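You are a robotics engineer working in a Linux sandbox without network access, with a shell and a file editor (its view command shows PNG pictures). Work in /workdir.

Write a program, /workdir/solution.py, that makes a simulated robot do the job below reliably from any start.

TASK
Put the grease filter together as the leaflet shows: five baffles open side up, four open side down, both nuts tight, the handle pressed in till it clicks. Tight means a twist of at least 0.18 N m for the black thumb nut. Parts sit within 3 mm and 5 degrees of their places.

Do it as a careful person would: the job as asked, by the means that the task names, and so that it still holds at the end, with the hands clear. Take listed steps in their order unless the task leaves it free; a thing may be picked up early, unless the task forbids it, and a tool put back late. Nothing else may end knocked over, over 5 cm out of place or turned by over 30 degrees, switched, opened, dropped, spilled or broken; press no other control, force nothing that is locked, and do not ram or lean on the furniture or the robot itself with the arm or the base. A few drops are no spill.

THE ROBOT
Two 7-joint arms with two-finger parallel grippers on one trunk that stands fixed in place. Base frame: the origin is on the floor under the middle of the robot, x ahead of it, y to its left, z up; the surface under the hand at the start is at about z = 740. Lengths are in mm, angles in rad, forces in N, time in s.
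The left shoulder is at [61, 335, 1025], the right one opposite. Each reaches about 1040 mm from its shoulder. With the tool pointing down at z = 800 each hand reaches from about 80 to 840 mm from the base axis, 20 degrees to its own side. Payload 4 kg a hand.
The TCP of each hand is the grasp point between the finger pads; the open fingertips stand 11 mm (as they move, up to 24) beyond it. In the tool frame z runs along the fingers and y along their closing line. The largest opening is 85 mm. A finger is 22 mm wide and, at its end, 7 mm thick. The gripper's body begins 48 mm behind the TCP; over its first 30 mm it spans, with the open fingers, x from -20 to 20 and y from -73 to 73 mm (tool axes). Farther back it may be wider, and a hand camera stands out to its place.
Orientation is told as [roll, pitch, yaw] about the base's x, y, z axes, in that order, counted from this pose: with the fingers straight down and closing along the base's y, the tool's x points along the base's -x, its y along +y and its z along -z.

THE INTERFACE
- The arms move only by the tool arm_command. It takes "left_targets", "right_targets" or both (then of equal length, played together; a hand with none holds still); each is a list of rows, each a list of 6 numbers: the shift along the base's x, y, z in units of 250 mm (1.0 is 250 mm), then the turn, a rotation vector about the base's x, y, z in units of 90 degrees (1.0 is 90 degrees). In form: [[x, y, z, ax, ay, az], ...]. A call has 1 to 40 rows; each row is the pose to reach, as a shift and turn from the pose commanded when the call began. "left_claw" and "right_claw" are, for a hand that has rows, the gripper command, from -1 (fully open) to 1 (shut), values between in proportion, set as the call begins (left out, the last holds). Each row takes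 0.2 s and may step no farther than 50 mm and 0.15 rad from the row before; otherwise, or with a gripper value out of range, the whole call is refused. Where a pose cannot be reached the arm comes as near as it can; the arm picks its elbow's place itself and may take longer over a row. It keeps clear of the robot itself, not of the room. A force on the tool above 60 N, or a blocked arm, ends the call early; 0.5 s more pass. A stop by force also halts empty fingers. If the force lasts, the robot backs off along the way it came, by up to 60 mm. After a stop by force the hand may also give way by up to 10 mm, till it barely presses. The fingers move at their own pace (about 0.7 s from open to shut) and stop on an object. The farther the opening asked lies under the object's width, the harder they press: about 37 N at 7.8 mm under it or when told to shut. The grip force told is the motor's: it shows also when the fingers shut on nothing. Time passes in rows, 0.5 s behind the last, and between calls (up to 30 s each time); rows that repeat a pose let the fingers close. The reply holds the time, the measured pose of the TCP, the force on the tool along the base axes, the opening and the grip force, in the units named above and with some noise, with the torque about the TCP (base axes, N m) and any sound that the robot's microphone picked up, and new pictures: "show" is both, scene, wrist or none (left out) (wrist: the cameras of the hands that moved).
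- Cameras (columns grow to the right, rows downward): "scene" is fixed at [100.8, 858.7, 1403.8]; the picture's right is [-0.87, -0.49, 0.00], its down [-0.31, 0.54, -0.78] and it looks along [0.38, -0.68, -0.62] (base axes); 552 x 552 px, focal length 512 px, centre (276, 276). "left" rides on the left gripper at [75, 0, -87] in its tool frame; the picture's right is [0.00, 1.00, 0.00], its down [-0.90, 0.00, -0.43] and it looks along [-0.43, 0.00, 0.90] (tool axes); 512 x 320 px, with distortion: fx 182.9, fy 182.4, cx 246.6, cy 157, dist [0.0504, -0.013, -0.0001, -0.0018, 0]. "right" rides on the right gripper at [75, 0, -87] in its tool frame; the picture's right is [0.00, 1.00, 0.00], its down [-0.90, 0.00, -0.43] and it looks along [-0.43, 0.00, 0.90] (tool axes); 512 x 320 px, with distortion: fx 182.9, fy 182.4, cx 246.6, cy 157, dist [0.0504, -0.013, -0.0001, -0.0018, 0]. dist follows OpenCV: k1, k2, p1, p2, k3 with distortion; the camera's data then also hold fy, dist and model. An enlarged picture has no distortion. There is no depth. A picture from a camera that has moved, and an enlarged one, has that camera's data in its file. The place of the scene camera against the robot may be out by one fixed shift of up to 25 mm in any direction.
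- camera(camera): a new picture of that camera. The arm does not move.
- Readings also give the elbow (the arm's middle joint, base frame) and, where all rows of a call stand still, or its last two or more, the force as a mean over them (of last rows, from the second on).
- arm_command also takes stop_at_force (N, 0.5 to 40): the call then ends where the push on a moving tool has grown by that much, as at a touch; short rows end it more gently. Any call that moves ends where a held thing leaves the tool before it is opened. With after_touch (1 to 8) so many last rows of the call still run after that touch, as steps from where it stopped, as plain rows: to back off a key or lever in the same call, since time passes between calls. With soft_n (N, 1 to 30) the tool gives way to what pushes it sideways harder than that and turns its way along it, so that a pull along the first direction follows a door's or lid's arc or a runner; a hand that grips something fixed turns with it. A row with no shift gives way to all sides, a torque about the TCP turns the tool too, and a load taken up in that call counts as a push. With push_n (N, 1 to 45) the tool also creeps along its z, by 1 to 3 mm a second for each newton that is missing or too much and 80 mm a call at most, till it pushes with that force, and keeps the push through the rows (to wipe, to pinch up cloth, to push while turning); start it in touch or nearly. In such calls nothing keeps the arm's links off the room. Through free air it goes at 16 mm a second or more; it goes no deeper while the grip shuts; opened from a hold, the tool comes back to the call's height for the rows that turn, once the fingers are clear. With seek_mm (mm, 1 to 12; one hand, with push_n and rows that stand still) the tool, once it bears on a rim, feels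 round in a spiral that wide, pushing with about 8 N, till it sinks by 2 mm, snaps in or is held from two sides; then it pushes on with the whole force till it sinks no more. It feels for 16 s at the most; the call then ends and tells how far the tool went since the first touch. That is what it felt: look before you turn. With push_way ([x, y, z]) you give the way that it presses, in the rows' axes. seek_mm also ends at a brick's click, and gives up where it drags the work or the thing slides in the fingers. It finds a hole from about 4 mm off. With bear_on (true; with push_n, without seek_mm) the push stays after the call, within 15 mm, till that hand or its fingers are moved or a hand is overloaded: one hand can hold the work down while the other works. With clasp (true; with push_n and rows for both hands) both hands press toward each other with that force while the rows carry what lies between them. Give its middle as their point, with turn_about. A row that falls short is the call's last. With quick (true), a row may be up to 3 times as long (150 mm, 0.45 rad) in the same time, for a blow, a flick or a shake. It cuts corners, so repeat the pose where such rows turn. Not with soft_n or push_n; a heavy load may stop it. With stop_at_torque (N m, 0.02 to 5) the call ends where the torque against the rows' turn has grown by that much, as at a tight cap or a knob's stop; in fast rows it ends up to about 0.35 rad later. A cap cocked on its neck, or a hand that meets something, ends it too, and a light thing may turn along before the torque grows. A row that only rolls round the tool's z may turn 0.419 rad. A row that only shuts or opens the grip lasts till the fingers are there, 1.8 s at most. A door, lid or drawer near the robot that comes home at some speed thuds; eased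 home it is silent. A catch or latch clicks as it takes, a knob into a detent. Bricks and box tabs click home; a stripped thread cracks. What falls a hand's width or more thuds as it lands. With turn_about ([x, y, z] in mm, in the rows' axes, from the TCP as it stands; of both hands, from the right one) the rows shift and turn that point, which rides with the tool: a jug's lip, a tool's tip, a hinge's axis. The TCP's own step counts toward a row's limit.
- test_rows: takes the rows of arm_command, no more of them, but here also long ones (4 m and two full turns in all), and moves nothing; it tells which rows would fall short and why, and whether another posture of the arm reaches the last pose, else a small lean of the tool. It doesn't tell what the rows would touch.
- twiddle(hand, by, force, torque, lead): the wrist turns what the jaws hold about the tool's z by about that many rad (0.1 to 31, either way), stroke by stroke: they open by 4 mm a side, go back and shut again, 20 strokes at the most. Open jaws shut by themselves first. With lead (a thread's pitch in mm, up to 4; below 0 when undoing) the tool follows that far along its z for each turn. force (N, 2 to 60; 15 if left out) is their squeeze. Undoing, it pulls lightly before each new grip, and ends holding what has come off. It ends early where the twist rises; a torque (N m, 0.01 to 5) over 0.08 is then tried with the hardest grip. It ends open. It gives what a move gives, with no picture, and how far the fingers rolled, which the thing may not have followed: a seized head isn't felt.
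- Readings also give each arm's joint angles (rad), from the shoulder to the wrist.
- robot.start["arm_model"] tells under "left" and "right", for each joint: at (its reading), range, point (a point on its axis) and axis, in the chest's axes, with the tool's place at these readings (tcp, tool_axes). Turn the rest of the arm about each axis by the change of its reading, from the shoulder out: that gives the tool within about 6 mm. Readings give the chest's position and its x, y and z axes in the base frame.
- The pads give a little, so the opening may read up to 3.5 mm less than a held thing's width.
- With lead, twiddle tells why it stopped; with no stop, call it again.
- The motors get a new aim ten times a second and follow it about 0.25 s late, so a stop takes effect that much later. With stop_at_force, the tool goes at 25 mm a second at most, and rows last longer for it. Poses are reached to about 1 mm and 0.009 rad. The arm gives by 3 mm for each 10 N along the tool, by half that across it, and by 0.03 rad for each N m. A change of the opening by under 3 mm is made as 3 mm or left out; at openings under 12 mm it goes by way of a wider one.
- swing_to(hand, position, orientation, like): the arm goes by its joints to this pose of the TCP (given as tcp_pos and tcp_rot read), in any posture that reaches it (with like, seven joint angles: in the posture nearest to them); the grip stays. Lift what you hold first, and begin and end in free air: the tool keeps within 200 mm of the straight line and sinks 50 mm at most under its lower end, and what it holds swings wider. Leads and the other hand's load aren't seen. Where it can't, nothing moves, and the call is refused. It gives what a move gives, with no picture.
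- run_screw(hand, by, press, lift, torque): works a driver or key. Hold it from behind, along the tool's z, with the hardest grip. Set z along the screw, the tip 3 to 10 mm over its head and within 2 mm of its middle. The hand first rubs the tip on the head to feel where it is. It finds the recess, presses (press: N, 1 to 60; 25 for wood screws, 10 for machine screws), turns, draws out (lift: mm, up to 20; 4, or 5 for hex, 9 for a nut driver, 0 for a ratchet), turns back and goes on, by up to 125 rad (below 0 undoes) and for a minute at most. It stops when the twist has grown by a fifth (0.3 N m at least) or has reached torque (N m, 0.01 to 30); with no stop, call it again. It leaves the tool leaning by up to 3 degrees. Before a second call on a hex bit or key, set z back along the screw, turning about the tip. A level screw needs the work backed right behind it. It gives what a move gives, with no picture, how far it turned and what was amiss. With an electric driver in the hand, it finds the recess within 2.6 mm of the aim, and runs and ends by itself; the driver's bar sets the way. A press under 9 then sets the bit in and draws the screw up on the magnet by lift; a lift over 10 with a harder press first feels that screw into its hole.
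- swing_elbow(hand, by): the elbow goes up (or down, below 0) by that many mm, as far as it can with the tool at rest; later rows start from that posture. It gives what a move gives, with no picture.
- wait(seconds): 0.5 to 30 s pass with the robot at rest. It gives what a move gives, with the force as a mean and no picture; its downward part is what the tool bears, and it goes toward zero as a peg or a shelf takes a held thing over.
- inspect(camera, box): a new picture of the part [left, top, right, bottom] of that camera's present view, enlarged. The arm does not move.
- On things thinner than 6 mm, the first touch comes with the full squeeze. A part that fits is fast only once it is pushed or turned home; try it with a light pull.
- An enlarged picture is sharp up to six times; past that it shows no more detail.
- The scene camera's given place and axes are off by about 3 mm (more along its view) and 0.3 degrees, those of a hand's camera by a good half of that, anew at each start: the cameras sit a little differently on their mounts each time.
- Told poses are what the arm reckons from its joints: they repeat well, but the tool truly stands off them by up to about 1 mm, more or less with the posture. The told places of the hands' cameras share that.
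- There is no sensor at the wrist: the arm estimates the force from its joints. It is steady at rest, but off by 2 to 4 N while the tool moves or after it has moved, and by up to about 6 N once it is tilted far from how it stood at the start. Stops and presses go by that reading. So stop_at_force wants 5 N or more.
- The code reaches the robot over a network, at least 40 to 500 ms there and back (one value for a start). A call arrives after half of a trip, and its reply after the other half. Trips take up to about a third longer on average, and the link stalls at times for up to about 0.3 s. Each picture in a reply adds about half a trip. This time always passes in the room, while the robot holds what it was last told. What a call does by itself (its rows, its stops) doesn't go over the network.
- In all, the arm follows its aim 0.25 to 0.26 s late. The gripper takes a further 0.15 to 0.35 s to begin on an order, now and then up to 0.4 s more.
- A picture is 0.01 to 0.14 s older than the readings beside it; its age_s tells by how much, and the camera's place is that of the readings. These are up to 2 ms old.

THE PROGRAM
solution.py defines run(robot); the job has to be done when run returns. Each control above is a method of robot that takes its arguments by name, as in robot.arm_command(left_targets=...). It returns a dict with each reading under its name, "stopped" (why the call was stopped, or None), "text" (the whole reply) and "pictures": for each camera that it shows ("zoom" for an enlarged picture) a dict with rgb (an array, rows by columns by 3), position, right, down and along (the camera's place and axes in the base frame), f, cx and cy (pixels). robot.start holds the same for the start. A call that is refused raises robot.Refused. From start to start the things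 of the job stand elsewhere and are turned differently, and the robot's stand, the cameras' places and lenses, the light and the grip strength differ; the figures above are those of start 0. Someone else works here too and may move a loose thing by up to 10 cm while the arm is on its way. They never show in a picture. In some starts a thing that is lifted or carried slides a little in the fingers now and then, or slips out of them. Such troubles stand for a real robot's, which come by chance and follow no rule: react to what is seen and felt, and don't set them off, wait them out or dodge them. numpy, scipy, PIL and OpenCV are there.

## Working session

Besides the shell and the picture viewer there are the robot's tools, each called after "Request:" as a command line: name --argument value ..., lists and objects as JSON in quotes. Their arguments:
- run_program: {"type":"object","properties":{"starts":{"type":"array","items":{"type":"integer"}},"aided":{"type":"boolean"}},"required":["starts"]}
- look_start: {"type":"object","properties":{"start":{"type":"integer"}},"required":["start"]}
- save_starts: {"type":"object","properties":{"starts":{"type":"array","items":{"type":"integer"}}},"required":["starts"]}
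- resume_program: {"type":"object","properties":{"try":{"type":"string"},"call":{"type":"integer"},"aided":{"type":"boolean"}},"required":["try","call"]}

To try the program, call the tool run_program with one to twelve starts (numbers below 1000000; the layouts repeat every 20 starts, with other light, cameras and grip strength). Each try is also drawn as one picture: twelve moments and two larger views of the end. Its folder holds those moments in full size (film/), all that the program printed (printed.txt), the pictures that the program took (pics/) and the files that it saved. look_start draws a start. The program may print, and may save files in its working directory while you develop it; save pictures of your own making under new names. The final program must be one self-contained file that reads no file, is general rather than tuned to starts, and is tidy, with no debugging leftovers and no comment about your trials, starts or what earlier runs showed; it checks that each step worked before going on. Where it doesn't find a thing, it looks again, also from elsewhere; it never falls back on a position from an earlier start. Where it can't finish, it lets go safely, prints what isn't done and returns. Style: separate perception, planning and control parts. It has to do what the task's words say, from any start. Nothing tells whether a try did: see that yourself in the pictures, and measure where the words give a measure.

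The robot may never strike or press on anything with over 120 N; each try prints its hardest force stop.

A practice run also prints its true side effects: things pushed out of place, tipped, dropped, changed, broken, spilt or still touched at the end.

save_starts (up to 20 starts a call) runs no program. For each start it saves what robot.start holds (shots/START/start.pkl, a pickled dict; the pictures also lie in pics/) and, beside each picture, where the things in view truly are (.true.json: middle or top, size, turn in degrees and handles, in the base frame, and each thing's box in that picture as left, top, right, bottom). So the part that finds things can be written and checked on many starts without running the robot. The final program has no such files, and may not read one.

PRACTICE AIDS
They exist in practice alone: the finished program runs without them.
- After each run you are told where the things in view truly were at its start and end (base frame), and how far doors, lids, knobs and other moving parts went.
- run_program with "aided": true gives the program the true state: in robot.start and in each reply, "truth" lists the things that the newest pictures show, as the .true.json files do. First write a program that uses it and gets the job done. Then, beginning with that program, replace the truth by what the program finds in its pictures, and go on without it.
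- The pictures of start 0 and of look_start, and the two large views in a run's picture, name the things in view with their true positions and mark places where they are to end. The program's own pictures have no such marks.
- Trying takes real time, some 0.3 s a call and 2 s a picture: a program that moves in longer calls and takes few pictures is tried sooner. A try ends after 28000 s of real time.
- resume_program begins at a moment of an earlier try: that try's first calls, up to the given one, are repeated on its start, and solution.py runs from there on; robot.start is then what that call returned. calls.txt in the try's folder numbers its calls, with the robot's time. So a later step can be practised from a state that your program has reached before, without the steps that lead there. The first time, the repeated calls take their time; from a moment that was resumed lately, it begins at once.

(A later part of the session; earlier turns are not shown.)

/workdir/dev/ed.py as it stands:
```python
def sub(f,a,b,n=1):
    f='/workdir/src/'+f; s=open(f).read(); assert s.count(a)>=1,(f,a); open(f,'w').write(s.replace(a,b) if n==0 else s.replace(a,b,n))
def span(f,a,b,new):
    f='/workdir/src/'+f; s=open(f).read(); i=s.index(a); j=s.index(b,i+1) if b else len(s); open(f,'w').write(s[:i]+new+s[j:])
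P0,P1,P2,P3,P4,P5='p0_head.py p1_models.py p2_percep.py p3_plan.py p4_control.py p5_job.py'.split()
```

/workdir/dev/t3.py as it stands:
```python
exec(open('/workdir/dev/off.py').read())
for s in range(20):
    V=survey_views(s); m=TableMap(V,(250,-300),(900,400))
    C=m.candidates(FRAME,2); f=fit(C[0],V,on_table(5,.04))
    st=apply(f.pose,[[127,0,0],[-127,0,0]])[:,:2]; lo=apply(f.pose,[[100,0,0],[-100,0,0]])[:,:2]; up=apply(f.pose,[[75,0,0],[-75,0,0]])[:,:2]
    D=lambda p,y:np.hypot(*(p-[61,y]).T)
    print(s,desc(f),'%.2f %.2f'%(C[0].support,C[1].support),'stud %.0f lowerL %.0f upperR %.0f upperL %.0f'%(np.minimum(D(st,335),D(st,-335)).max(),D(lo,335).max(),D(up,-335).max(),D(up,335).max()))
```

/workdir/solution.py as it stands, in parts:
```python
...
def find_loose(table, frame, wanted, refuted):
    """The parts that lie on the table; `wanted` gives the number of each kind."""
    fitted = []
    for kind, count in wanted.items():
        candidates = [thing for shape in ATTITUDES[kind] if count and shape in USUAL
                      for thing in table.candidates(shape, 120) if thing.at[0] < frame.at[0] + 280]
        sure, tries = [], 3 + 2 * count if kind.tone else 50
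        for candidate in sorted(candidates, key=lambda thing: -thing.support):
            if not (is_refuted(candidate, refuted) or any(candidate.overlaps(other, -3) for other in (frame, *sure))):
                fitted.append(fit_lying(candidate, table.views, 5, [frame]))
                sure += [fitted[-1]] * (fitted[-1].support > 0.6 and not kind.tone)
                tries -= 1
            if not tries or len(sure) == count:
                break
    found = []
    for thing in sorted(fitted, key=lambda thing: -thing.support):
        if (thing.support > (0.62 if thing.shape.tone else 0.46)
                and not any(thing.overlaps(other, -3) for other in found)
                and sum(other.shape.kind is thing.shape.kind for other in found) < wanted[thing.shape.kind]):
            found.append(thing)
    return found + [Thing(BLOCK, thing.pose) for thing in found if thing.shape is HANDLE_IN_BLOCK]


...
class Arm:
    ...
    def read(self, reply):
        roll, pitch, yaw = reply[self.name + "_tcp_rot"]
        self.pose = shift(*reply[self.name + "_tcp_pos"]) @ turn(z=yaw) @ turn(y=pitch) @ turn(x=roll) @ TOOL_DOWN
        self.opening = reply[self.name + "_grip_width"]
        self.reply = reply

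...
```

```bash
cd /workdir; cat src/p3_plan.py src/p4_control.py
```

```text
# ======================================================================================
# Planning
# ======================================================================================

UPPER_ARM, FOREARM, WRIST_TO_TCP = 420.8, 314.4, 309.5
NEAREST, FARTHEST = 270.0, 716.0        # the wrist's distance from the shoulder
MOST_BEND = 1.92                        # of the wrist
SPIN_MARGIN = 0.3                       # kept from the ends of the last joint


def shoulder(side):
    return np.array([61.0, side * 335.0, 1025.0])


def to_wrist(side, tool):
    return apply(tool, [0, 0, -WRIST_TO_TCP]) - shoulder(side)


def forearm(side, tool):
    """The forearm's direction with the elbow on top."""
    span = to_wrist(side, tool)
    length = np.linalg.norm(span)
    way = span / length
    cosine = np.clip((FOREARM ** 2 + length ** 2 - UPPER_ARM ** 2) / (2 * FOREARM * length), -1, 1)
    return cosine * way - np.sqrt(1 - cosine ** 2) * unit(np.array([0, 0, 1.0]) - way[2] * way)


def spin(side, tool):
    """The turn of the last joint, from 0 to 2 pi."""
    x, y = np.cross(forearm(side, tool), tool[:3, 2]) @ tool[:3, :2]
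    return side * np.arctan2(-x, y) % (2 * np.pi)


def within_reach(side, tool):
    return (NEAREST < np.linalg.norm(to_wrist(side, tool)) < FARTHEST
            and forearm(side, tool) @ tool[:3, 2] > np.cos(MOST_BEND)
            and abs(spin(side, tool) - np.pi) < np.pi - SPIN_MARGIN)


def wound_yaw(side, tool):
    """The tool's yaw, counted so that going from one to another keeps off the last joint's ends."""
    span = to_wrist(side, tool)
    near = np.arctan2(span[1], span[0]) + side * spin(side, tool)
    return near + wrap(np.arctan2(-tool[0, 1], tool[1, 1]) - near)


def glide(side, start, end):
    """Poses on the straight line from start to end, turning the way the wrist allows."""
    first, last = wound_yaw(side, start), wound_yaw(side, end)
    unturned = [pose.copy() for pose in (start, end)]
    for pose, yaw in zip(unturned, (first, last)):
        pose[:3, :3] = turn(z=-yaw)[:3, :3] @ pose[:3, :3]
    distance, lean = gap(*unturned)
    count = int(max(1, np.ceil(distance / 44), np.ceil(np.hypot(last - first, lean) / 0.135)))
    poses = [blend(*unturned, (k + 1) / count) for k in range(count)]
    for k, pose in enumerate(poses):
        pose[:3, :3] = turn(z=first + (last - first) * (k + 1) / count)[:3, :3] @ pose[:3, :3]
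    return poses


def placed_at(pose, x=None, y=None, z=None):
    """The pose with some of its coordinates replaced."""
    pose = pose.copy()
    pose[:3, 3] = [old if new is None else new for old, new in zip(pose[:3, 3], (x, y, z))]
    return pose


def righting(side, pose):
    """Poses from that one on; a level tool backs off, and comes to point down on its own side."""
    if pose[2, 2] < -0.6:
        return [pose]
    backed, yaw = pose @ shift(z=-80), np.arctan2(pose[1, 2], pose[0, 2])
    stops = [pose, backed, tool_pose(*backed[:3, 3], yaw, -np.arccos(-pose[2, 2])), tool_pose(400, side * 400, 1000, yaw)]
    return [pose] + [each for a, b in zip(stops, stops[1:]) for each in between(a, b, 44, 0.135)]


def route(side, start, end, height, middle):
    """Poses from start to end, no lower than that; the tool turns only in the open before `middle`."""
    def way_out(pose):
        lifted = placed_at(pose, z=max(height, pose[2, 3]))
        pulled = placed_at(lifted, x=min(pose[0, 3], middle[0]))
        return [pose, lifted, pulled, placed_at(pulled, y=np.clip(pose[1, 3], middle[1] - 280, middle[1] + 280))]

    before, after = righting(side, start), righting(side, end)[::-1]
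    start, end = before[-1], after[0]
    distance, angle = gap(start, end)
    if distance < 130 and angle < 0.4 and abs(wound_yaw(side, start) - wound_yaw(side, end)) < 0.4:
        stops = way_out(start)[:2] + way_out(end)[1::-1]
    else:
        stops = way_out(start) + way_out(end)[::-1]
    legs = [glide(side, a, b) for a, b in zip(stops, stops[1:]) if max(gap(a, b)) > 1e-6]
    return before[1:] + [pose for leg in legs for pose in leg] + after[1:]


@dataclass(eq=False)
class Grasp:
    """The tool's pose in a part's axes, and the openings before, during and after the hold."""
    tool: np.ndarray
    approach: float
    width: float
    release: float
    cost: float = 0.0


def grasp_at(x, y, tip_height, yaw, tilt, approach, width, release, cost=0.0):
    tool = tool_pose(x, y, tip_height + 11 * abs(np.sin(tilt)), yaw, tilt) @ shift(z=-tip_reach(width))
    return Grasp(tool, approach, width, release, cost)


def long_grasps(holds, offsets, tilts):
    """Grasps of a long part either way round, off its middle toward the camera and leaning."""
    return [grasp_at(-offset * np.cos(yaw), y, tip, yaw, tilt, *openings, cost + 0.15 * offset + 20 * tilt)
            for (y, tip, openings, cost), yaw, offset, tilt in product(holds, (0, np.pi), offsets, tilts)]


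def handle_grasps(sole):
    return long_grasps([(0, sole + 19.5, (30, 14, 30), 0)], (0,), (0, 0.25))


GRASPS = {
    BAFFLE_UP: long_grasps([(0, 3.5, (46, 36, 43), 0), (16.8, 4, (14, 2.4, 12), 1), (-16.8, 4, (14, 2.4, 12), 1)],
                           (0, 25, 45), (0, 0.25, 0.5)),
    BAFFLE_DOWN: long_grasps([(0, 6, (46, 36, 43), 0), (0, 9, (42, 36, 43), 4)], (0, 25, 45), (0, 0.25, 0.5)),
    BAFFLE_SIDE: long_grasps([(0, 20, (30, 18, 30), 0)], (45,), (0,)),
    BAR: long_grasps([(0, 2.5, (34, 22, 32), 0)], (0, 20), (0, 0.25, 0.5, 0.65)),
    BAR_SIDE: long_grasps([(0, 8, (24, 12, 24), 0)], (45,), (0,)),
    NUT: [grasp_at(0, 0, 3, yaw, 0, 40, 27.5, 38) for yaw in np.arange(16) * np.pi / 8],
    NUT_OVER: [grasp_at(0, 0, 2.5, yaw, 0, 40, 27.5, 38) for yaw in np.arange(8) * np.pi / 4],
    HANDLE: handle_grasps(0),
    HANDLE_IN_BLOCK: handle_grasps(BLOCK_HEIGHT),
    HANDLE_ON_PEGS: handle_grasps(PEG_LENGTH),
    HANDLE_OVER: long_grasps([(0, 14, (28, 14, 28), 0)], (PEG_X,), (0,)),
    HANDLE_SIDE: [grasp_at(x, 5.5, 2.5, yaw, 0, 28, 16, 28, cost)
                  for x in (PEG_X, -PEG_X) for yaw, cost in ((-np.pi / 2, 0), (np.pi / 2, 15))],
}
LOOK_HEIGHT = 75.0                      # the tool above a grasp while it looks at the part
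TRAVEL_Z = TABLE_Z + 135
CARRY_HEIGHT = 78.0                     # a carried part's underside above the table
STROKE = 1.8                            # the turn of a nut in one stroke


@dataclass(eq=False)
class Step:
    """A step of the leaflet: the part and its open seats in the frame's axes.

    The part is lined up `hover` over its seat, and goes down without force to `free` over it.
    """
    name: str
    part: Shape
    seats: list
    hover: float
    free: float = 0.0

    def laid(self, thing):
        """The pose of the step's part in the axes of that thing."""
        return thing.shape.laid @ inverse(self.part.laid)

    def fits_as_it_lies(self, thing):
        return self.laid(thing)[2, 2] > 0.5


def baffle_seats(ribs, height):
    return [shift(rib * RIB_PITCH, 0, height) @ turn(z=np.pi / 2) for rib in ribs]


def leaflet():
    upper, bar_top = 12.3, 42.4
    return [Step("outer baffles, open side up", BAFFLE_UP, baffle_seats((-4, 4), LEDGE_TOP), 42),
            Step("inner baffles, open side up", BAFFLE_UP, baffle_seats((-2, 2, 0), LEDGE_TOP), 42),
            Step("baffles, open side down", BAFFLE_DOWN, baffle_seats((-3, -1, 1, 3), upper), 33),
            Step("clamp bar", BAR, [shift(z=bar_top - BAR_HEIGHT)], 31),
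            Step("thumb nuts", NUT, [shift(s * STUD_X, 0, bar_top) for s in (1, -1)], 19, 6.3),
            Step("handle", HANDLE, [shift(z=bar_top)], 15, 8.5)]


def way_in(step, seat, side):
    """The part's poses from over its seat to where it can go straight down.

    A baffle dips one end in, brings it up to the wall, and then lets the other end follow.
    """
    if step.part not in (BAFFLE_UP, BAFFLE_DOWN):
        return [raised(seat, step.hover - 3)]
    way = 1 if (shoulder(side) - seat[:3, 3]) @ seat[:3, 0] > 0 else -1
    end, rim = shift(way * BAFFLE_END), TABLE_Z + WALL_TOP - seat[2, 3]
    return [seat @ shift(way * along, 0, rim + height) @ end @ turn(y=way * dip) @ inverse(end)
            for along, height, dip in ((-2.2, 4, 0.07), (-2.2, -5, 0.07), (0.7, -5, 0.07), (0.7, -5, 0), (0.1, -8, 0))]


@dataclass
class Bench:
    """What is known of the table."""
    frame: Thing = None
    middle: np.ndarray = None                       # where the frame first stood; there is room before it
    seated: list = field(default_factory=list)      # the shapes in the frame, with their seats
    loose: list = field(default_factory=list)
    obstacles: list = field(default_factory=list)
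    refuted: list = field(default_factory=list)     # sightings that a closer look did not bear out
    vacated: list = field(default_factory=list)     # poses on the table that parts were taken from
    let_go_at: np.ndarray = None                    # the pose of the part last let go, till it is seen seated
    tried: list = field(default_factory=list)       # the sides and grasps tried for the present seat

    @property
    def parts(self):
        return [Thing(shape, self.frame.pose @ seat) for shape, seat in self.seated]

    def around(self, thing):
        """Everything else that fingers at this thing might meet."""
        return [other for other in (self.frame, *self.parts, *self.loose, *self.obstacles)
                if other is not thing and np.linalg.norm((other.at - thing.at)[:2]) < 420]


def clearance(tool, opening, things):
    points = apply(tool, gripper_points(opening))
    return min((thing.distance(points) for thing in things), default=np.inf)


def station_cost(side, tool, lift, opening, things):
    """What speaks against working at this pose and above it; infinite where it can't be done."""
    if not (within_reach(side, tool) and within_reach(side, raised(tool, lift))):
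        return np.inf
    room = min(clearance(tool, opening, things), 4 * (apply(tool, gripper_points(opening))[:, 2].min() - TABLE_Z))
    if room < 1.0:
        return np.inf
    return 3 * max(0, 7 - room) + 0.15 * max(0, np.linalg.norm(to_wrist(side, raised(tool, lift))) - 680)


def passable(side, poses, opening, bench):
    return all(within_reach(side, pose) and clearance(pose, opening, bench.obstacles) > 1 for pose in poses)


def side_glance(bench, side, tool):
    """A pose beside the tool's, from which the camera sees a part's flank; None if there is no room."""
    poses = [tool @ shift(y=y) for y in (50, -50)]
    poses = [pose for pose in poses if passable(side, [pose], 60, bench)]
    return min(poses, key=lambda pose: np.linalg.norm(pose[:2, 3] - bench.middle), default=None)


def pick_options(bench, thing, sides=(1, -1)):
    """The (cost, side, grasp) of each way to take a thing."""
    around = bench.around(thing)
    options = [(grasp.cost + 5 * bench.tried.count((side, grasp))
                + station_cost(side, thing.pose @ grasp.tool, LOOK_HEIGHT, grasp.approach, around), side, grasp)
               for side in sides for grasp in GRASPS[thing.shape]]
    return [option for option in options if option[0] < np.inf]


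def stroke_start(side, place):
    """The tool's yaw from which a stroke at that place keeps the camera on the robot's side."""
    span = place - shoulder(side)
    return np.arctan2(span[1], span[0]) + (0.45 + STROKE if side > 0 else -0.45)


def place_options(bench, step, seat, side, hold, release):
    """The (cost, turned seat) of each way round that a part, held like this, can go to its seat."""
    if step.part is NUT:
        tool = bench.frame.pose @ seat @ hold
        turns = [stroke_start(side, tool[:3, 3]) - np.arctan2(-tool[0, 1], tool[1, 1])]
    else:
        turns = [0, np.pi]
    lift = carry_lift(step, seat)
    seats = [seat @ turn(z=angle) for angle in turns]
    options = [(station_cost(side, bench.frame.pose @ turned @ hold, lift, release, [bench.frame]), turned)
               for turned in seats]
    return [option for option in options if option[0] < np.inf]


def carry_lift(step, seat):
    """How high over its seat a part arrives."""
    return CARRY_HEIGHT - step.part.bounds[0, 2] - seat[2, 3]


@dataclass
class Plan:
    """Which hand takes which thing how, and which hand sets it on which seat, turned which way.

    `hold` is the first tool's pose in the axes of the step's part. With a `meeting`, that tool holds
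    the part out in that pose, and the other hand takes it over with the `second` grasp.
    """
    cost: float
    thing: Thing
    side: int
    grasp: Grasp
    hold: np.ndarray
    seat: np.ndarray
    turned: np.ndarray = None
    meeting: np.ndarray = None
    second: Grasp = None
    in_seat: bool = False

    def station(self, bench):
        """Where the first tool looks at the thing from."""
        tool = bench.frame.pose @ self.turned @ self.hold if self.in_seat else self.thing.pose @ self.grasp.tool
        return raised(tool, LOOK_HEIGHT)


def direct_plan(bench, step, seat, picks):
    """The best way for one hand to bring one of the things to the seat."""
    plans, places = [], {}
    for plan in picks:
        side, grasp = plan.side, plan.grasp
        if (side, grasp) not in places:
            places[side, grasp] = place_options(bench, step, seat, side, plan.hold, grasp.release)
        for more, turned in places[side, grasp]:
            start, end = plan.thing.pose @ grasp.tool, bench.frame.pose @ turned @ plan.hold
            more += 1.5 * abs(wound_yaw(side, start) - wound_yaw(side, end)) + 0.005 * gap(start, end)[0]
            plans.append((replace(plan, cost=plan.cost + more, turned=turned), start, end))
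    for plan, start, end in sorted(plans, key=lambda entry: entry[0].cost)[:25]:
        end = raised(end, carry_lift(step, seat))
        if passable(plan.side, route(plan.side, start, end, end[2, 3], bench.middle), plan.grasp.approach, bench):
            return plan
    return None


def meetings(bench, side):
    """The (cost, pose) of the ways in which a tool may hold a part out level toward the other hand."""
    x = min(430, bench.middle[0] - 30)
    return [(10 * abs(swing) + 2 * abs(roll),
             tool_pose(x, 0, TABLE_Z + 205, swing - side * np.pi / 2, -np.pi / 2) @ turn(z=roll) @ shift(z=-20))
            for swing in (0, 0.5, -0.5) for roll in (0, np.pi / 2, -np.pi / 2, 0.99 * np.pi, -0.99 * np.pi)]


def hands_apart(plan, second):
    """Whether a second hand has room to take the part while the first one holds it."""
    return all(cdist(apply(plan.hold, gripper_points(first)), apply(second.tool, gripper_points(other))).min() > least
               for first, other, least in ((plan.grasp.width, second.approach, 7), (plan.grasp.release, second.width, 3)))


def handover_plan(bench, step, seat, picks):
    """The best way for one hand to hold one of the things out, and for the other to seat it."""
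    plans = []
    places = {(side, second): place_options(bench, step, seat, -side, second.tool, second.release)
              for side in (1, -1) for second in GRASPS[step.part]}
    for plan in sorted(picks, key=lambda plan: plan.cost)[:40]:
        for second in GRASPS[step.part]:
            if not (places[plan.side, second] and hands_apart(plan, second)):
                continue
            place_cost, turned = min(places[plan.side, second], key=lambda option: option[0])
            for cost, meeting in meetings(bench, plan.side):
                facing = (meeting @ inverse(plan.hold) @ second.tool)[:3, 2]
                if facing[2] < -0.8 or (facing[2] < 0.1 and facing[1] * plan.side > 0.8):
                    cost += plan.cost + second.cost + place_cost
                    plans.append(replace(plan, cost=cost, turned=turned, meeting=meeting, second=second))
    for plan in sorted(plans, key=lambda plan: plan.cost)[:200]:
        side, taking = plan.side, plan.meeting @ inverse(plan.hold) @ plan.second.tool
        giving = route(side, plan.thing.pose @ plan.grasp.tool, plan.meeting, TRAVEL_Z, bench.middle)
        if (apply(taking, gripper_points(60))[:, 2].min() > TABLE_Z + 80
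                and passable(-side, righting(-side, taking) + righting(-side, taking @ shift(z=-55)), 60, bench)
                and passable(side, giving, plan.grasp.width, bench)):
            return plan
    return None


def seat_plan(bench, step, thing, sides):
    """The best way to grip a thing that lies in an open seat already; None if it does not."""
    plans = []
    for seat in step.seats:
        offset = inverse(bench.frame.pose @ seat) @ thing.pose @ step.laid(thing)
        aslant = abs(wrap(heading(offset), np.pi)) if step.part.period else 0
        if (np.hypot(*offset[:2, 3]) < 3.5 and abs(offset[2, 3] - step.free / 2) < step.free / 2 + 4.5
                and offset[2, 2] > (0.98 if step.free else 0.996) and aslant < 0.06):
            plans += [Plan(cost + grasp.cost, thing, side, grasp, grasp.tool, seat, turned, in_seat=True)
                      for side in sides for grasp in GRASPS[step.part]
                      for cost, turned in place_options(bench, step, seat, side, grasp.tool, grasp.release)]
    return min(plans, key=lambda plan: plan.cost, default=None)


def next_plan(bench, step, things, seats, sides):
    """The plan for the most awkward of the seats that can be served, so that it has first choice."""
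    begun = seat_plan(bench, step, things[0], sides)
    if begun:
        return begun
    options = [(thing, option) for thing in things for option in pick_options(bench, thing, sides)]
    planner = direct_plan if step.fits_as_it_lies(things[0]) else handover_plan
    plans = [planner(bench, step, seat, [Plan(cost, thing, side, grasp, inverse(step.laid(thing)) @ grasp.tool, seat)
                                         for thing, (cost, side, grasp) in options]) for seat in seats]
    return max(filter(None, plans), key=lambda plan: plan.cost, default=None)


def next_things(bench, step, wanted):
    """The things to choose from: first any that lies on others, last those that have to be turned over."""
    things = [thing for thing in bench.loose if thing.shape.kind is step.part.kind]
    aloft = [thing for thing in things if not thing.on_table]
    ready = [thing for thing in things if step.fits_as_it_lies(thing)]
    return aloft or ready or (things if len(things) == wanted else [])


def spare_place(bench, side, part, grasp):
    """The tool's pose that lays a part down where another was taken from; None if there is no such room."""
    for place, yaw in product(sorted(bench.vacated, key=lambda pose: abs(pose[1, 3] - side * 300)), (0, np.pi)):
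        thing = Thing(part, raised(place @ turn(z=yaw), -part.bounds[0, 2]))
        around = bench.around(thing)
        if (not any(thing.overlaps(other, 5) for other in around)
                and station_cost(side, thing.pose @ grasp.tool, LOOK_HEIGHT, grasp.release, around) < np.inf):
            return thing.pose @ grasp.tool
    return None


WALL_GRASPS = [grasp_at(s * STUD_X, t * 45, 23, yaw, 0, 26, 13.3, 26)
               for s in (1, -1) for t in (1, -1) for yaw in (np.pi / 2, -np.pi / 2)]


def slide_plan(bench, step, things):
    """The (side, grasp, shift) of the shortest free slide of the frame that brings a seat into reach."""
    sides = {side for thing in things for _, side, _ in pick_options(bench, thing)}
    others = bench.loose + bench.obstacles
    shifts = sorted(product(range(0, -200, -10), range(-200, 201, 10)), key=lambda way: np.hypot(*way))
    for way in shifts[1:]:
        slid = shift(*way) @ bench.frame.pose
        if not any(np.linalg.norm(((slid @ seat)[:3, 3] - shoulder(side))[:2]) < 688
                   for seat in step.seats for side in sides):
            continue
        swept = [Thing(FRAME, blend(bench.frame.pose, slid, share)) for share in np.linspace(0.3, 1, 6)]
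        if any(frame.overlaps(other, 14) for frame in swept for other in others):
            continue
        around = bench.loose + bench.obstacles + bench.parts
        options = [(sum(station_cost(side, pose @ grasp.tool, LOOK_HEIGHT, grasp.approach, around)
                        for pose in (bench.frame.pose, slid)) + 0.02 * np.linalg.norm(to_wrist(side, slid @ grasp.tool)),
                    side, grasp) for side in (1, -1) for grasp in WALL_GRASPS]
        cost, side, grasp = min(options, key=lambda option: option[0])
        if cost < np.inf:
            return side, grasp, shift(*way)
    return None

# ======================================================================================
# Control
# ======================================================================================

class Arm:
    """One arm with its gripper and its camera. It keeps track of the pose last commanded."""

    def __init__(self, robot, name):
        self.robot, self.name = robot, name
        self.side = 1 if name == "left" else -1
        self.lens = robot.start["pictures"][name]
        self.read(robot.start)
        self.aim = self.pose
        self.told_mount = self.mount = inverse(self.pose) @ camera_pose(self.lens)

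    def read(self, reply):
        roll, pitch, yaw = reply[self.name + "_tcp_rot"]
        self.pose = shift(*reply[self.name + "_tcp_pos"]) @ turn(z=yaw) @ turn(y=pitch) @ turn(x=roll) @ TOOL_DOWN
        self.opening = reply[self.name + "_grip_width"]
        self.reply = reply

    def call(self, control, **arguments):
        """Runs a control that leaves the arm commanded to where it then stands."""
        try:
            self.read(getattr(self.robot, control)(hand=self.name, **arguments))
        except self.robot.Refused as refusal:
            raise Trouble(f"{control} was refused: {refusal}") from None
        self.aim = self.pose
        return self.reply

    def command(self, goals, opening=None, rest=0, **options):
        """Goes through the poses in straight lines and rests there. Tells why it stopped, if it did."""
        poses = [self.aim]
        for goal in goals:
            poses += between(poses[-1], goal, 46, 0.145)
        poses = poses[1:] + poses[-1:] * rest
        if opening is not None:
            options[self.name + "_claw"] = float(np.clip(1 - 2 * opening / 85, -1, 1))
        for first in range(0, len(poses), 40):
            part = poses[first:first + 40]
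            rows = [[*map(float, (pose[:3, 3] - self.aim[:3, 3]) / 250),
                     *map(float, rotvec(pose @ inverse(self.aim)) / (np.pi / 2))] for pose in part]
            try:
                self.read(self.robot.arm_command(**{self.name + "_targets": rows}, **options))
            except self.robot.Refused as refusal:
                raise Trouble(f"a move was refused: {refusal}") from None
            short = any("out of reach" in key for key in self.reply)
            if short or self.reply["stopped"] or "push_n" in options:
                self.aim = self.pose
                return self.reply["stopped"] or ("it fell short" if short else None)
            self.aim = blend(part[-1], self.pose, 0.3)
        return None

    def move(self, *goals, **options):
        """A move through free air."""
        stopped = self.command(goals, **options)
        if stopped:
            raise Trouble(f"the {self.name} arm stopped: {stopped}")

    def settle(self, goal):
        """A short, exact move: what the arm is still off by sideways is made up for."""
        self.move(goal, rest=1)
        for _ in range(3):
            reached = placed_at(self.pose, z=goal[2, 3])
            distance, angle = gap(reached, goal)
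            log("settle", inverse(goal) @ self.pose)
            if distance > 2.5 or (distance < 0.4 and angle < 0.006):
                return
            self.aim = blend(goal, reached, 0.7)
            self.move(goal, rest=1)

    def probe(self, goal, force):
        """Goes slowly toward the goal till it gets there or touches something."""
        stopped = self.command([goal], stop_at_force=force)
        if stopped and "as much as was asked" not in stopped:
            raise Trouble(f"the {self.name} arm stopped: {stopped}")

    def height_over(self, pose):
        return self.pose[2, 3] - pose[2, 3]

    def grip(self, opening):
        self.move(opening=opening, rest=4)

    def holds(self, grasp):
        return self.opening > 1.2 and abs(self.opening - grasp.width) < 3

    def look(self, box):
        picture = self.robot.inspect(camera=self.name, box=[int(edge) for edge in box])["pictures"]["zoom"]
        return View(picture, self.pose, self.mount, self.opening)

    def look_at(self, points):
        """An enlarged view that holds those points, as far as the camera sees them."""
        local = apply(inverse(self.pose @ self.mount), points)
        pixels = self.lens["f"] * local[:, :2] / np.maximum(local[:, 2:], 1.0) + (self.lens["cx"], self.lens["cy"])
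        low, high = (np.clip(edge, 0, (512, 270)) for edge in (pixels.min(0) - 12, pixels.max(0) + 12))
        half = np.array([256, 160]) * np.clip(((high - low) / (512, 320)).max(), 0.4, 1)
        middle = np.clip((low + high) / 2, half, (512, 320) - half)
        return self.look(np.rint([*middle - half, *middle + half]))
```

```bash
cd /workdir; cat src/p5_job.py; cat dev/rec.py dev/x_drop.py dev/mk.sh
```

```text
# ======================================================================================
# The job
# ======================================================================================

SURVEY_BOX, FINGERS_BOX, SEAT_BOX = [108, 0, 404, 185], [136, 150, 356, 287], [36, 0, 456, 262]
SURVEY_STOPS = [(400, 640), (400, 460), (400, 260), (400, 60), (580, 60), (580, 260), (580, 460), (580, 640)]
NUT_TORQUE, HANDLE_PUSH = 0.3, 32
TRIES = 7                               # for one seat


def log(*a): pass


class Job:
    def __init__(self, robot):
        self.arms = {1: Arm(robot, "left"), -1: Arm(robot, "right")}
        self.steps = leaflet()
        self.bench = Bench()
        self.surveyed = False
        self.held = {}                  # for a side: the grasp, and the tool's pose where it was taken

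    # ---- moving about

    def unfold(self):
        """Brings both arms into the posture that the planning reckons with."""
        for side in (-1, 1):
            arm = self.arms[side]
            arm.move(placed_at(arm.aim, z=max(1100, arm.aim[2, 3])), opening=85)
            arm.call("swing_to", position=[400, side * 420, 1100], orientation=[0, 0, side * np.pi / 2],
                     like=[-side * 0.25, 0.1, 0, 1.6, 0, 1.5, 1.8])

    def travel(self, arm, goal, height=TRAVEL_Z, **options):
        middle = (500, 0) if self.bench.middle is None else self.bench.middle
        arm.move(*route(arm.side, arm.aim, goal, height, middle), rest=1, **options)

    def park(self, arm):
        rest = tool_pose(400, arm.side * 540, 1060, arm.side * np.pi / 2)
        if gap(arm.aim, rest)[0] > 20:
            self.travel(arm, rest)

    def hand(self, side):
        """That arm, with the other one out of its way."""
        self.park(self.arms[-side])
        return self.arms[side]

    # ---- looking

    def sweep(self, arm):
        """Views of that arm's half of the table. The first sweep also finds how the camera is mounted."""
        self.park(arm)
        views, fingers = [], []
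        for x, y in SURVEY_STOPS:
            stop = tool_pose(x, arm.side * y, 1060, arm.side * np.pi / 2)
            arm.move(*glide(arm.side, arm.aim, stop), opening=85, rest=1)
            views.append(arm.look(SURVEY_BOX))
            if arm.mount is arm.told_mount and x > 500:
                fingers.append(arm.look(FINGERS_BOX))
        if fingers:
            arm.mount = true_mount(fingers)
        for view in views:
            view.mount = arm.mount
        self.park(arm)
        return views

    def wanted(self, kind):
        return sum(len(step.seats) for step in self.steps if step.part.kind is kind)

    def survey(self, step):
        """Looks over the whole table, and for a part that is missing also where it was let go."""
        bench, kind = self.bench, step.part.kind
        table = TableMap([view for side in (-1, 1) for view in self.sweep(self.hand(side))], (120, -720), (940, 860))
        bench.frame = find_frame(table, bench.frame, bench.parts)
        if bench.middle is None:
            bench.middle = bench.frame.at[:2].copy()
        wanted = {each: self.wanted(each) for each in ATTITUDES} | {BLOCK: 1}
        bench.loose = find_loose(table, bench.frame, wanted, bench.refuted)
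        bench.obstacles = find_obstacles(table, bench.loose)
        stray = None
        if bench.let_go_at is not None and sum(thing.shape.kind is kind for thing in bench.loose) < wanted[kind]:
            seated = [Thing(step.part, raised(bench.frame.pose @ seat, height))
                      for seat in step.seats for height in {0, step.free}]
            stray = find_stray(table.views, kind, bench.let_go_at, seated, [bench.frame, *bench.parts, *bench.loose],
                               bench.refuted)
        if stray:
            bench.loose = [thing for thing in bench.loose if gap(thing.pose, stray.pose)[0] > 20] + [stray]
        log("survey", table, bench.frame, *bench.loose, *bench.obstacles)

    def examine(self, arm, thing, station):
        """Goes to a station over a loose thing, and measures it and its neighbours from close by."""
        bench, views = self.bench, []
        for pose in (side_glance(bench, arm.side, station), station):
            if pose is not None:
                self.travel(arm, pose, opening=60)
                views.append(arm.look_at(thing.corners))
        seen = fit_lying(thing, views, 7 if thing.on_table else 4, bench.around(thing))
        log("examine", *views, seen, inverse(thing.pose) @ seen.pose)
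        if seen.support < 0.45:
            bench.refuted.append(thing)
            raise Trouble(f"no {thing.shape.name} is where one was seen")
        thing.shape, thing.pose = seen.shape, seen.pose
        for neighbour in bench.loose:
            if neighbour is not thing and neighbour.overlaps(thing, 35):
                seen = fit(neighbour, views, slack_of(neighbour.shape, 4), bench.around(neighbour))
                if seen.support > 0.5:
                    neighbour.pose = seen.pose

    def sight_frame(self, view, reach, blockers=()):
        """Measures the frame anew in that view."""
        bench = self.bench
        frame = fit(bench.frame, [view], [reach, reach, 1, 0, 0, reach / 150], [*blockers, *bench.parts])
        log("frame", view, frame, (frame.at - bench.frame.at)[:2])
        if frame.support < 0.35:
            raise Trouble("the frame is not where it was")
        frame.pose[2, 3] = TABLE_Z
        bench.frame = frame

    # ---- taking and letting go

    def close_on(self, arm, tool, grasp):
        """Comes along the fingers, with them open, and grips."""
        arm.move(tool @ shift(z=-42), opening=grasp.approach, rest=2)
        arm.settle(tool @ shift(z=-30))
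        arm.probe(tool, 8)
        if (inverse(tool) @ arm.pose)[2, 3] < -2.5:
            raise Trouble("the fingers met something on their way")
        arm.grip(0)
        self.held[arm.side] = grasp, tool
        log("grip", arm)
        if not arm.holds(grasp):
            raise Trouble("the grip is not as wide as the part")

    def release(self, arm):
        if arm.side in self.held:
            grasp, _ = self.held.pop(arm.side)
            self.bench.let_go_at = arm.pose @ inverse(grasp.tool)
            arm.grip(grasp.release)

    def let_go(self):
        """Puts back what the hands hold and lifts them clear."""
        for side, arm in self.arms.items():
            if side in self.held:
                grasp, origin = self.held[side]
                if arm.holds(grasp) and gap(arm.aim, origin)[0] > 5:
                    self.travel(arm, raised(origin, 60))
                    arm.probe(origin, 6)
                self.release(arm)
            if arm.pose[2, 3] < TRAVEL_Z:
                arm.move(placed_at(arm.aim, z=TRAVEL_Z))

    def take(self, step, plan):
        """Picks the thing up, and makes sure that it sits in the fingers."""
        arm, thing = self.arms[plan.side], plan.thing
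        self.close_on(arm, thing.pose @ plan.grasp.tool, plan.grasp)
        self.bench.loose.remove(thing)
        self.bench.vacated += [thing.pose] * thing.on_table
        arm.move(raised(arm.aim, CARRY_HEIGHT), rest=1)
        view = arm.look(SEAT_BOX)
        log("lifted", view, fit_in_hand(Thing(thing.shape, view.tool @ inverse(plan.grasp.tool)), view))
        if held_amiss(Thing(thing.shape, view.tool @ inverse(plan.grasp.tool)), view):
            raise Trouble(f"the {thing.shape.name} does not sit in the fingers as it should")

    def hand_over(self, step, plan):
        """Turns the part and passes it to the other hand."""
        giver, taker = self.arms[plan.side], self.arms[-plan.side]
        self.travel(giver, plan.meeting)
        part = Thing(step.part, giver.pose @ inverse(plan.hold))
        station = part.pose @ plan.second.tool @ shift(z=-55)
        self.travel(taker, station, opening=60)
        try:
            view = taker.look_at(part.corners)
            seen = fit(part, [view], slack_of(step.part, 4, False), [Thing(gripper_shape(giver.opening), giver.pose)])
            log("handover", view, seen, inverse(part.pose) @ seen.pose)
            place = seen.at if seen.support > 0.5 else part.at
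            self.close_on(taker, placed_at(part.pose, *place) @ plan.second.tool, plan.second)
        except Trouble:
            self.release(taker)
            taker.move(station)
            self.park(taker)
            raise
        spare = spare_place(self.bench, taker.side, step.part, plan.second)
        self.held[taker.side] = plan.second, self.held[giver.side][1] if spare is None else spare
        self.release(giver)
        self.park(giver)

    # ---- fitting

    def align(self, arm, step, hold, reach):
        """Sees the frame and the held part in one view. Gives the tool's pose in the part's axes."""
        view = arm.look(SEAT_BOX)
        part = Thing(step.part, view.tool @ inverse(hold))
        seen = fit_in_hand(part, view, [thing for thing in self.bench.parts if thing.shape is NUT])
        log("hold", view, seen, inverse(part.pose) @ seen.pose)
        if seen.support < 0.35:
            raise Trouble(f"the {step.part.name} does not sit in the fingers as it should")
        self.sight_frame(view, reach, [seen])
        return inverse(seen.pose) @ view.tool

    def lower(self, arm, step, seat, hold):
        """Carries the part over its seat and lowers it as far as it goes freely. Gives the seated tool pose."""
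        bench = self.bench
        arrival = raised(bench.frame.pose @ seat @ hold, carry_lift(step, seat))
        self.travel(arm, arrival, arrival[2, 3])
        for _ in range(2):
            hold = self.align(arm, step, hold, 7)
            arm.move(raised(bench.frame.pose @ seat @ hold, step.hover), rest=1)
            hold = self.align(arm, step, hold, 2)
            for pose in way_in(step, bench.frame.pose @ seat, arm.side):
                arm.settle(pose @ hold)
            goal = bench.frame.pose @ seat @ hold
            arm.probe(raised(goal, step.free - 1), 6)
            log("lowered", arm, inverse(goal) @ arm.pose)
            if step.free and arm.height_over(goal) > step.free + 2.5:
                arm.command([], rest=2, push_n=9, seek_mm=3, push_way=[0, 0, -1])
                log("sought", arm, inverse(goal) @ arm.pose)
            if arm.height_over(goal) < step.free + 4:
                return goal
            arm.move(raised(goal, carry_lift(step, seat)), rest=1)
        raise Trouble(f"the {step.part.name} does not go into its seat")

    def tighten(self, arm, goal):
        """Turns the nut down in short strokes until the twist has risen."""
        del self.held[arm.side]
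        self.bench.let_go_at, turned = placed_at(goal, z=TABLE_Z), 0.0
        while turned < 60:
            reply = arm.call("twiddle", by=STROKE, lead=1.0, torque=NUT_TORQUE)
            turned += max(reply["fingers rolled"], 0.3)
            if reply["stopped"]:
                break
            arm.move(placed_at(goal, *arm.pose[:2, 3]))
        log("tightened", arm, turned, inverse(goal) @ arm.pose, arm.pose[:2, 3] - goal[:2, 3])
        if "torque asked for" not in (reply["stopped"] or ""):
            raise Trouble("the nut does not come tight")

    def press(self, arm, goal):
        """Presses the handle in until it clicks."""
        for options in ({}, {"seek_mm": 2}):
            arm.command([], rest=8, push_n=HANDLE_PUSH, push_way=[0, 0, -1], **options)
            log("pressed", arm, inverse(goal) @ arm.pose)
            if "heard" in arm.reply or arm.height_over(goal) < 1.5:
                return
        raise Trouble("the handle does not click in")

    def confirm(self, arm, step, seat, goal):
        """Lifts the hand and makes sure, if need be from a second place, that the part sits in its seat."""
        bench, station = self.bench, raised(goal, 85)
        for pose in (station, side_glance(bench, arm.side, station)):
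            if pose is not None:
                arm.move(pose)
                arm.grip(60)
                view = arm.look(SEAT_BOX)
                self.sight_frame(view, 5, [Thing(step.part, bench.frame.pose @ seat)])
                part = Thing(step.part, bench.frame.pose @ seat)
                seen = fit(part, [view], slack_of(step.part, 1.8), [bench.frame, *bench.parts])
                log("confirm", view, seen, inverse(part.pose) @ seen.pose)
                if seen.support > 0.45:
                    return
        raise Trouble(f"the {step.part.name} is not seen in its seat")

    def slide_frame(self, step, things):
        """Draws the frame by its wall to where a seat comes within reach."""
        plan = slide_plan(self.bench, step, things)
        if not plan:
            raise Trouble(f"the seats of the {step.name} are out of reach")
        side, grasp, way = plan
        log("slide", side, way[:2, 3])
        arm = self.hand(side)
        self.travel(arm, raised(self.bench.frame.pose @ grasp.tool, LOOK_HEIGHT), opening=46)
        self.sight_frame(arm.look(SEAT_BOX), 5)
        self.close_on(arm, self.bench.frame.pose @ grasp.tool, grasp)
        try:
            arm.probe(way @ arm.aim, 25)
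        finally:
            self.release(arm)
        self.bench.frame.pose = shift(*(arm.pose - self.bench.frame.pose @ grasp.tool)[:2, 3]) @ self.bench.frame.pose
        arm.move(raised(arm.aim, 110))
        self.sight_frame(arm.look(SEAT_BOX), 9)

    def fasten(self, arm, step, goal):
        if step.part is NUT:
            self.tighten(arm, goal)
        elif step.part is HANDLE:
            self.press(arm, goal)
        self.release(arm)

    def bring(self, step, plan):
        """Brings a thing to its seat and fastens it. Gives the arm that did so and its seated pose."""
        self.take(step, plan)
        arm, hold = self.arms[plan.side], plan.hold
        if plan.second:
            self.hand_over(step, plan)
            arm, hold = self.arms[-plan.side], plan.second.tool
        goal = self.lower(arm, step, plan.turned, hold)
        self.fasten(arm, step, goal)
        return arm, goal

    def resume(self, step, plan):
        """Goes on with a thing that lies in its seat already. Gives the arm and its seated pose."""
        arm, seat = self.arms[plan.side], self.bench.frame.pose @ plan.turned
        self.bench.loose.remove(plan.thing)
        if step.free:
            height = np.clip((plan.thing.pose @ step.laid(plan.thing))[2, 3] - seat[2, 3], 0, step.free)
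            self.close_on(arm, raised(seat @ plan.hold, height), plan.grasp)
            self.fasten(arm, step, seat @ plan.hold)
        return arm, seat @ plan.hold

    def fit_one(self, step):
        """Fills one seat of the step, or else makes ready for that."""
        bench = self.bench
        things = next_things(bench, step, self.wanted(step.part.kind))
        if not things:
            raise Trouble(f"no part for the {step.name} is to be seen")
        plan = next_plan(bench, step, things, step.seats, (1, -1))
        if not plan:
            return self.slide_frame(step, things)
        log("plan", plan)
        thing, shape = plan.thing, plan.thing.shape
        self.examine(self.hand(plan.side), thing, plan.station(bench))
        closer = next_plan(bench, step, [thing], [plan.seat], [plan.side])
        bench.tried.append((plan.side, (closer or plan).grasp))
        if not closer or (thing.shape is not shape and thing.on_table):
            return None
        if max(np.divide(gap(self.arms[plan.side].aim, closer.station(bench)), (10, 0.1))) > 1:
            self.travel(self.arms[plan.side], closer.station(bench))
        arm, goal = (self.resume if closer.in_seat else self.bring)(step, closer)
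        self.confirm(arm, step, closer.turned, goal)
        step.seats = [seat for seat in step.seats if seat is not closer.seat]
        bench.seated.append((step.part, closer.seat))
        bench.let_go_at, bench.tried, bench.refuted = None, [], []

    def fill_seat(self, step):
        """Fills a seat of the step, looking the table over anew after each setback."""
        count = len(step.seats)
        for _ in range(TRIES):
            try:
                if not self.surveyed:
                    self.survey(step)
                    self.surveyed = True
                self.fit_one(step)
            except Trouble as trouble:
                print(f"Setback with the {step.name}: {trouble}")
                self.surveyed = False
                self.let_go()
            if len(step.seats) < count:
                return
        raise Trouble(f"the {step.name} could not be fitted")

    def assemble(self):
        self.unfold()
        for step in self.steps:
            while step.seats:
                self.fill_seat(step)

    def finish(self):
        self.let_go()
        for arm in self.arms.values():
            self.park(arm)


def run(robot):
    job = Job(robot)
    for part in (job.assemble, job.finish):
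        try:
            part()
        except Trouble as trouble:
            print(f"Given up: {trouble}")
    missing = [step.name for step in job.steps if step.seats]
    print("Not done: " + "; ".join(missing) if missing else "The filter is assembled.")

# ---- dev recording
import pickle, time
np.set_printoptions(precision=1,suppress=True,linewidth=200)
_look=Arm.look; _N=[0]; _OUT=open('log.txt','w'); _T0=time.time(); _CL=[0]; _NC=[0]
def _rlook(self,box):
    v=_look(self,box); _N[0]+=1; v.n=_N[0]
    pickle.dump(dict(picture=v.picture,tool=v.tool,mount=v.mount,opening=self.opening,name=self.name),open('v%03d.pkl'%v.n,'wb'))
    return v
Arm.look=_rlook
_read=Arm.read
def _rread(self,r):
    _read(self,r); _CL[0]=r['clock']
    if r.get('heard'): _OUT.write('   HEARD %s t=%.0f\n'%(r['heard'],r['clock']))
Arm.read=_rread
def d6(T): return np.r_[T[:3,3],np.degrees(rotvec(T))]
def _fmt(x):
    if isinstance(x,Thing): return '<%s %s %.1f s=%.2f>'%(x.shape.name.replace('baffle, open side ',''),x.at,np.degrees(heading(x.pose)),x.support)+('' if x.pose[2,2]>0.999 else '(up %s)'%(100*x.pose[2,:2]).round())
    if isinstance(x,View): return '#%d'%x.n
    if isinstance(x,TableMap): return '#%d-%d'%(x.views[0].n,x.views[-1].n)
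    if isinstance(x,Arm): return '%s %s w=%.1f F=%s %s'%(x.name[0],x.pose[:3,3],x.opening,x.reply[x.name+'_wrist_force'],(x.reply['stopped'] or '')[-50:] if 'was asked' not in (x.reply['stopped'] or '') else 'touch')
    if isinstance(x,Plan): return 'side %d cost %.1f %s grasp %s tilt %.0f w %.0f seat %s'%(x.side,x.cost,_fmt(x.thing),apply(x.grasp.tool,[0,0,23]),np.degrees(np.arccos(-x.grasp.tool[2,2])),x.grasp.width,x.seat[:3,3])+(' handover' if x.second else '')+(' in seat' if x.in_seat else '')
    if isinstance(x,np.ndarray) and x.shape==(4,4): return str(d6(x))
    if isinstance(x,float): return '%.2f'%x
    return str(x)
def log(*a):
    if a[0]=='settle': _OUT.write('       ~%s\n'%_fmt(a[1])); return
    _OUT.write('%4.0f '%_CL[0]+('\n     ' if a[0]=='survey' else ' ').join(_fmt(x) for x in a if x is not None)+'\n'); _OUT.flush()
    for v in a:
        if isinstance(v,View) and len(getattr(v,'noted',[]))<6:
            v.noted=getattr(v,'noted',[])+[(t.shape.name,t.pose.copy(),t.support) for t in a if isinstance(t,Thing)][:1]
            pickle.dump(v.noted,open('v%03d.things'%v.n,'wb'))
        if isinstance(v,TableMap):
            pickle.dump(([w.n for w in v.views],[w.mount for w in v.views],[(t.shape.name,t.pose.copy(),t.support,t.shape.boxes) for t in a if isinstance(t,Thing)]),open('survey%03d.pkl'%v.views[0].n,'wb'))
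_print=print
def print(*a):
    _OUT.write('%4.0f !! '%_CL[0]+' '.join(map(str,a))+'\n'); _OUT.flush(); _print(('%.0f '%_CL[0]+' '.join(map(str,a)))[:170])
_run=run
def run(robot):
    _run(robot); _print('real %.0f s, cpu %.0f s, %d pictures'%(time.time()-_T0,time.process_time(),_N[0]))


# ---- dev: injected drops
import random
_lower=Job.lower; _done=set(); _R=random.Random()
def _dlower(self,arm,step,seat,hold):
    key=(step.name,len(step.seats))
    if not _done: _R.seed(int(arm.robot.start['left_tcp_pos'][0]*1000+arm.robot.start['right_tcp_pos'][1]*77+self.bench.frame.at[0]//20))
    first=key not in _done; _done.add(key)
    if first and _R.random()<(0.3 if step.part.kind is BAFFLE_UP else 0.7):
        b=self.bench
        arrival=raised(b.frame.pose@seat@hold,carry_lift(step,seat))
        path=route(arm.side,arm.aim,arrival,arrival[2,3],b.middle)
        if _R.random()<0.2: path+=[raised(b.frame.pose@seat@hold,step.hover)]*3; k=len(path)-2
        else: k=max(1,len(path)-_R.randint(2,7))
        arm.move(*path[:k])
        arm.command(path[k:k+2]+path[k:k+2][-1:]*2,opening=self.held[arm.side][0].width+14)
        self.release(arm); at=arm.aim; self.let_go()
        ns=[]
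        for dx,dy in ((-110,-80),(-110,80),(20,80),(20,-80)):
            p=b.let_go_at[:3,3]; st=tool_pose(min(p[0]+dx,b.middle[0]+40),p[1]+dy,930,arm.side*np.pi/2)
            if passable(arm.side,[st],85,b): self.travel(arm,st,opening=85); v=arm.look(SURVEY_BOX); ns.append(v.n)
        self.park(arm)
        T=[]
        for c in ('scene',): T+=[t for t in arm.robot.camera(camera=c).get('truth',[]) if np.hypot(*(np.array(t['centre'][:2])-p[:2]))<130 and t['name']!='filter frame']
        pickle.dump(dict(ns=ns,next=_N[0]+1,part=step.part.name,at=b.let_go_at,seats=[b.frame.pose@s for s in step.seats],free=step.free,truth=T,
                         things=[(t.shape.name,t.pose) for t in (b.frame,*b.parts,*b.loose)]),open('drop%03d.pkl'%(_N[0]+1),'wb'))
        log('DROP',step.part.name,p,*['%s%s'%(t['name'][-6:],np.round(t['centre']).astype(int).tolist()) for t in T if not any(np.linalg.norm(np.array(t['centre'][:2])-o.at[:2])<4 for o in b.parts+b.loose)])
        raise Trouble('injected drop')
    return _lower(self,arm,step,seat,hold)
Job.lower=_dlower
_p2=print
def print(*a):
    if 'injected' in a[0]: return
    _p2(*a)
#!/bin/bash
# usage: mk.sh [extra dev files]
cd /workdir; cat src/p*.py "$@" > solution.py; python3 -m py_compile solution.py
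```

```bash
cd /workdir; python3 - <<'E'
exec(open('/workdir/dev/ed.py').read())
sub(P5,"        self.bench.vacated += [thing.pose] * thing.on_table\n","        if thing.on_table:\n            self.bench.vacated.append(thing.pose)\n")
sub(P2,"                sure += [fitted[-1]] * (fitted[-1].support > 0.6 and not kind.tone)\n","                if fitted[-1].support > 0.6 and not kind.tone:\n                    sure.append(fitted[-1])\n")
E
dev/mk.sh dev/rec.py; cat /tmp/t3.py; python3 -m pyflakes solution.py 2>&1 | head; ls runs | tail -20
```

```text
import sys,time; sys.path.insert(0,'/workdir')
from solution import *
np.set_printoptions(precision=1,suppress=True)
rng=np.random.default_rng(1); S=leaflet()
for step,shape in ((S[5],HANDLE_SIDE),(S[5],HANDLE_OVER),(S[4],NUT_OVER),(S[3],BAR_SIDE),(S[2],BAFFLE_UP),(S[2],BAFFLE_SIDE),(S[1],BAFFLE_DOWN),(S[1],BAFFLE_SIDE)):
  fail=0; t0=time.time(); costs=[]
  for k in range(25):
    b=Bench(frame=Thing(FRAME,flat_pose(rng.uniform(430,620),rng.uniform(-130,130),rng.uniform(0,6.28))))
    b.middle=b.frame.at[:2].copy()
    while True:
        h=Thing(shape,flat_pose(rng.uniform(330,680),rng.uniform(-450,450),rng.uniform(0,6.28)))
        if not h.overlaps(b.frame,30): break
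    b.loose=[h]
    plan=next_plan(b,step,[h],step.seats,(1,-1))
    if plan is None: fail+=1; print('  none',h.at,round(np.degrees(heading(h.pose))),b.frame.at, len(pick_options(b,h))); continue
    costs.append(plan.cost); tk=plan.meeting@inverse(plan.hold)@plan.second.tool
    if k<2: print('  ',plan.side,'giver x,z',plan.meeting[:3,0],plan.meeting[:3,2],'taker',tk[:3,0],tk[:3,2],tk[:3,3],plan.grasp.width,plan.second.width)
  print(step.name,'|',shape.name,'fail',fail,np.percentile(costs,[0,50,100]) if costs else None,'%.1fs'%((time.time()-t0)/25))
python3.13: No module named pyflakes
017_start26
018_start24
019_start30
019_start31
019_start32
019_start33
019_start34
019_start35
019_start36
019_start37
019_start38
019_start39
019_start40
019_start41
020_start42
020_start43
020_start45
020_start46
020_start47
020_start49
```

Request:
run_program --starts '[42]'

```text
start 42: the program ran to its end; ended at 1462 s after 723 calls; force stops 0; side effects: none; picture: runs/021_start42/film.png
truly, at the start (base frame, mm): 
truly, at the end (base frame, mm): filter frame middle [575.0, 56.0, 768.0], turned -178.0 degrees; steel baffle middle [475.0, 52.0, 752.0], turned 2.0 degrees; steel baffle middle [676.0, 59.0, 752.0], turned 2.0 degrees; steel baffle middle [626.0, 57.0, 752.0], turned -178.0 degrees; steel baffle middle [525.0, 55.0, 752.0], turned -178.0 degrees; steel baffle middle [576.0, 56.0, 752.0], turned 2.0 degrees; steel baffle middle [651.0, 58.0, 761.0], turned 2.0 degrees; steel baffle middle [500.0, 54.0, 761.0], turned -178.0 degrees; steel baffle middle [601.0, 57.0, 761.0], turned -178.0 degrees; steel baffle middle [549.0, 56.0, 761.0], turned -178.0 degrees; clamp bar middle [576.0, 56.0, 777.0], turned 1.0 degrees; black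 thumb nut middle [448.0, 52.0, 790.0], turned -123.0 degrees; black thumb nut middle [702.0, 60.0, 790.0], turned -50.0 degrees; black filter handle middle [576.0, 56.0, 794.0], turned 2.0 degrees; long black divider middle [472.0, -600.0, 768.0], turned -90.0 degrees; short white divider middle [524.0, -600.0, 768.0], turned 90.0 degrees
312 Setback with the baffles, open side down: the left arm stopped: stopped in row 3 (left hand): the held thing left the tool; the commanded pose is now the measured one
492 Setback with the baffles, open side down: the right arm stopped: stopped in row 3 (right hand): the held thing left the tool; the commanded pose is now the measured o
1007 Setback with the thumb nuts: no part for the thumb nuts is to be seen
1051 Setback with the thumb nuts: no part for the thumb nuts is to be seen
1462 The filter is assembled.
real 1120 s, cpu 146 s, 176 pictures
```

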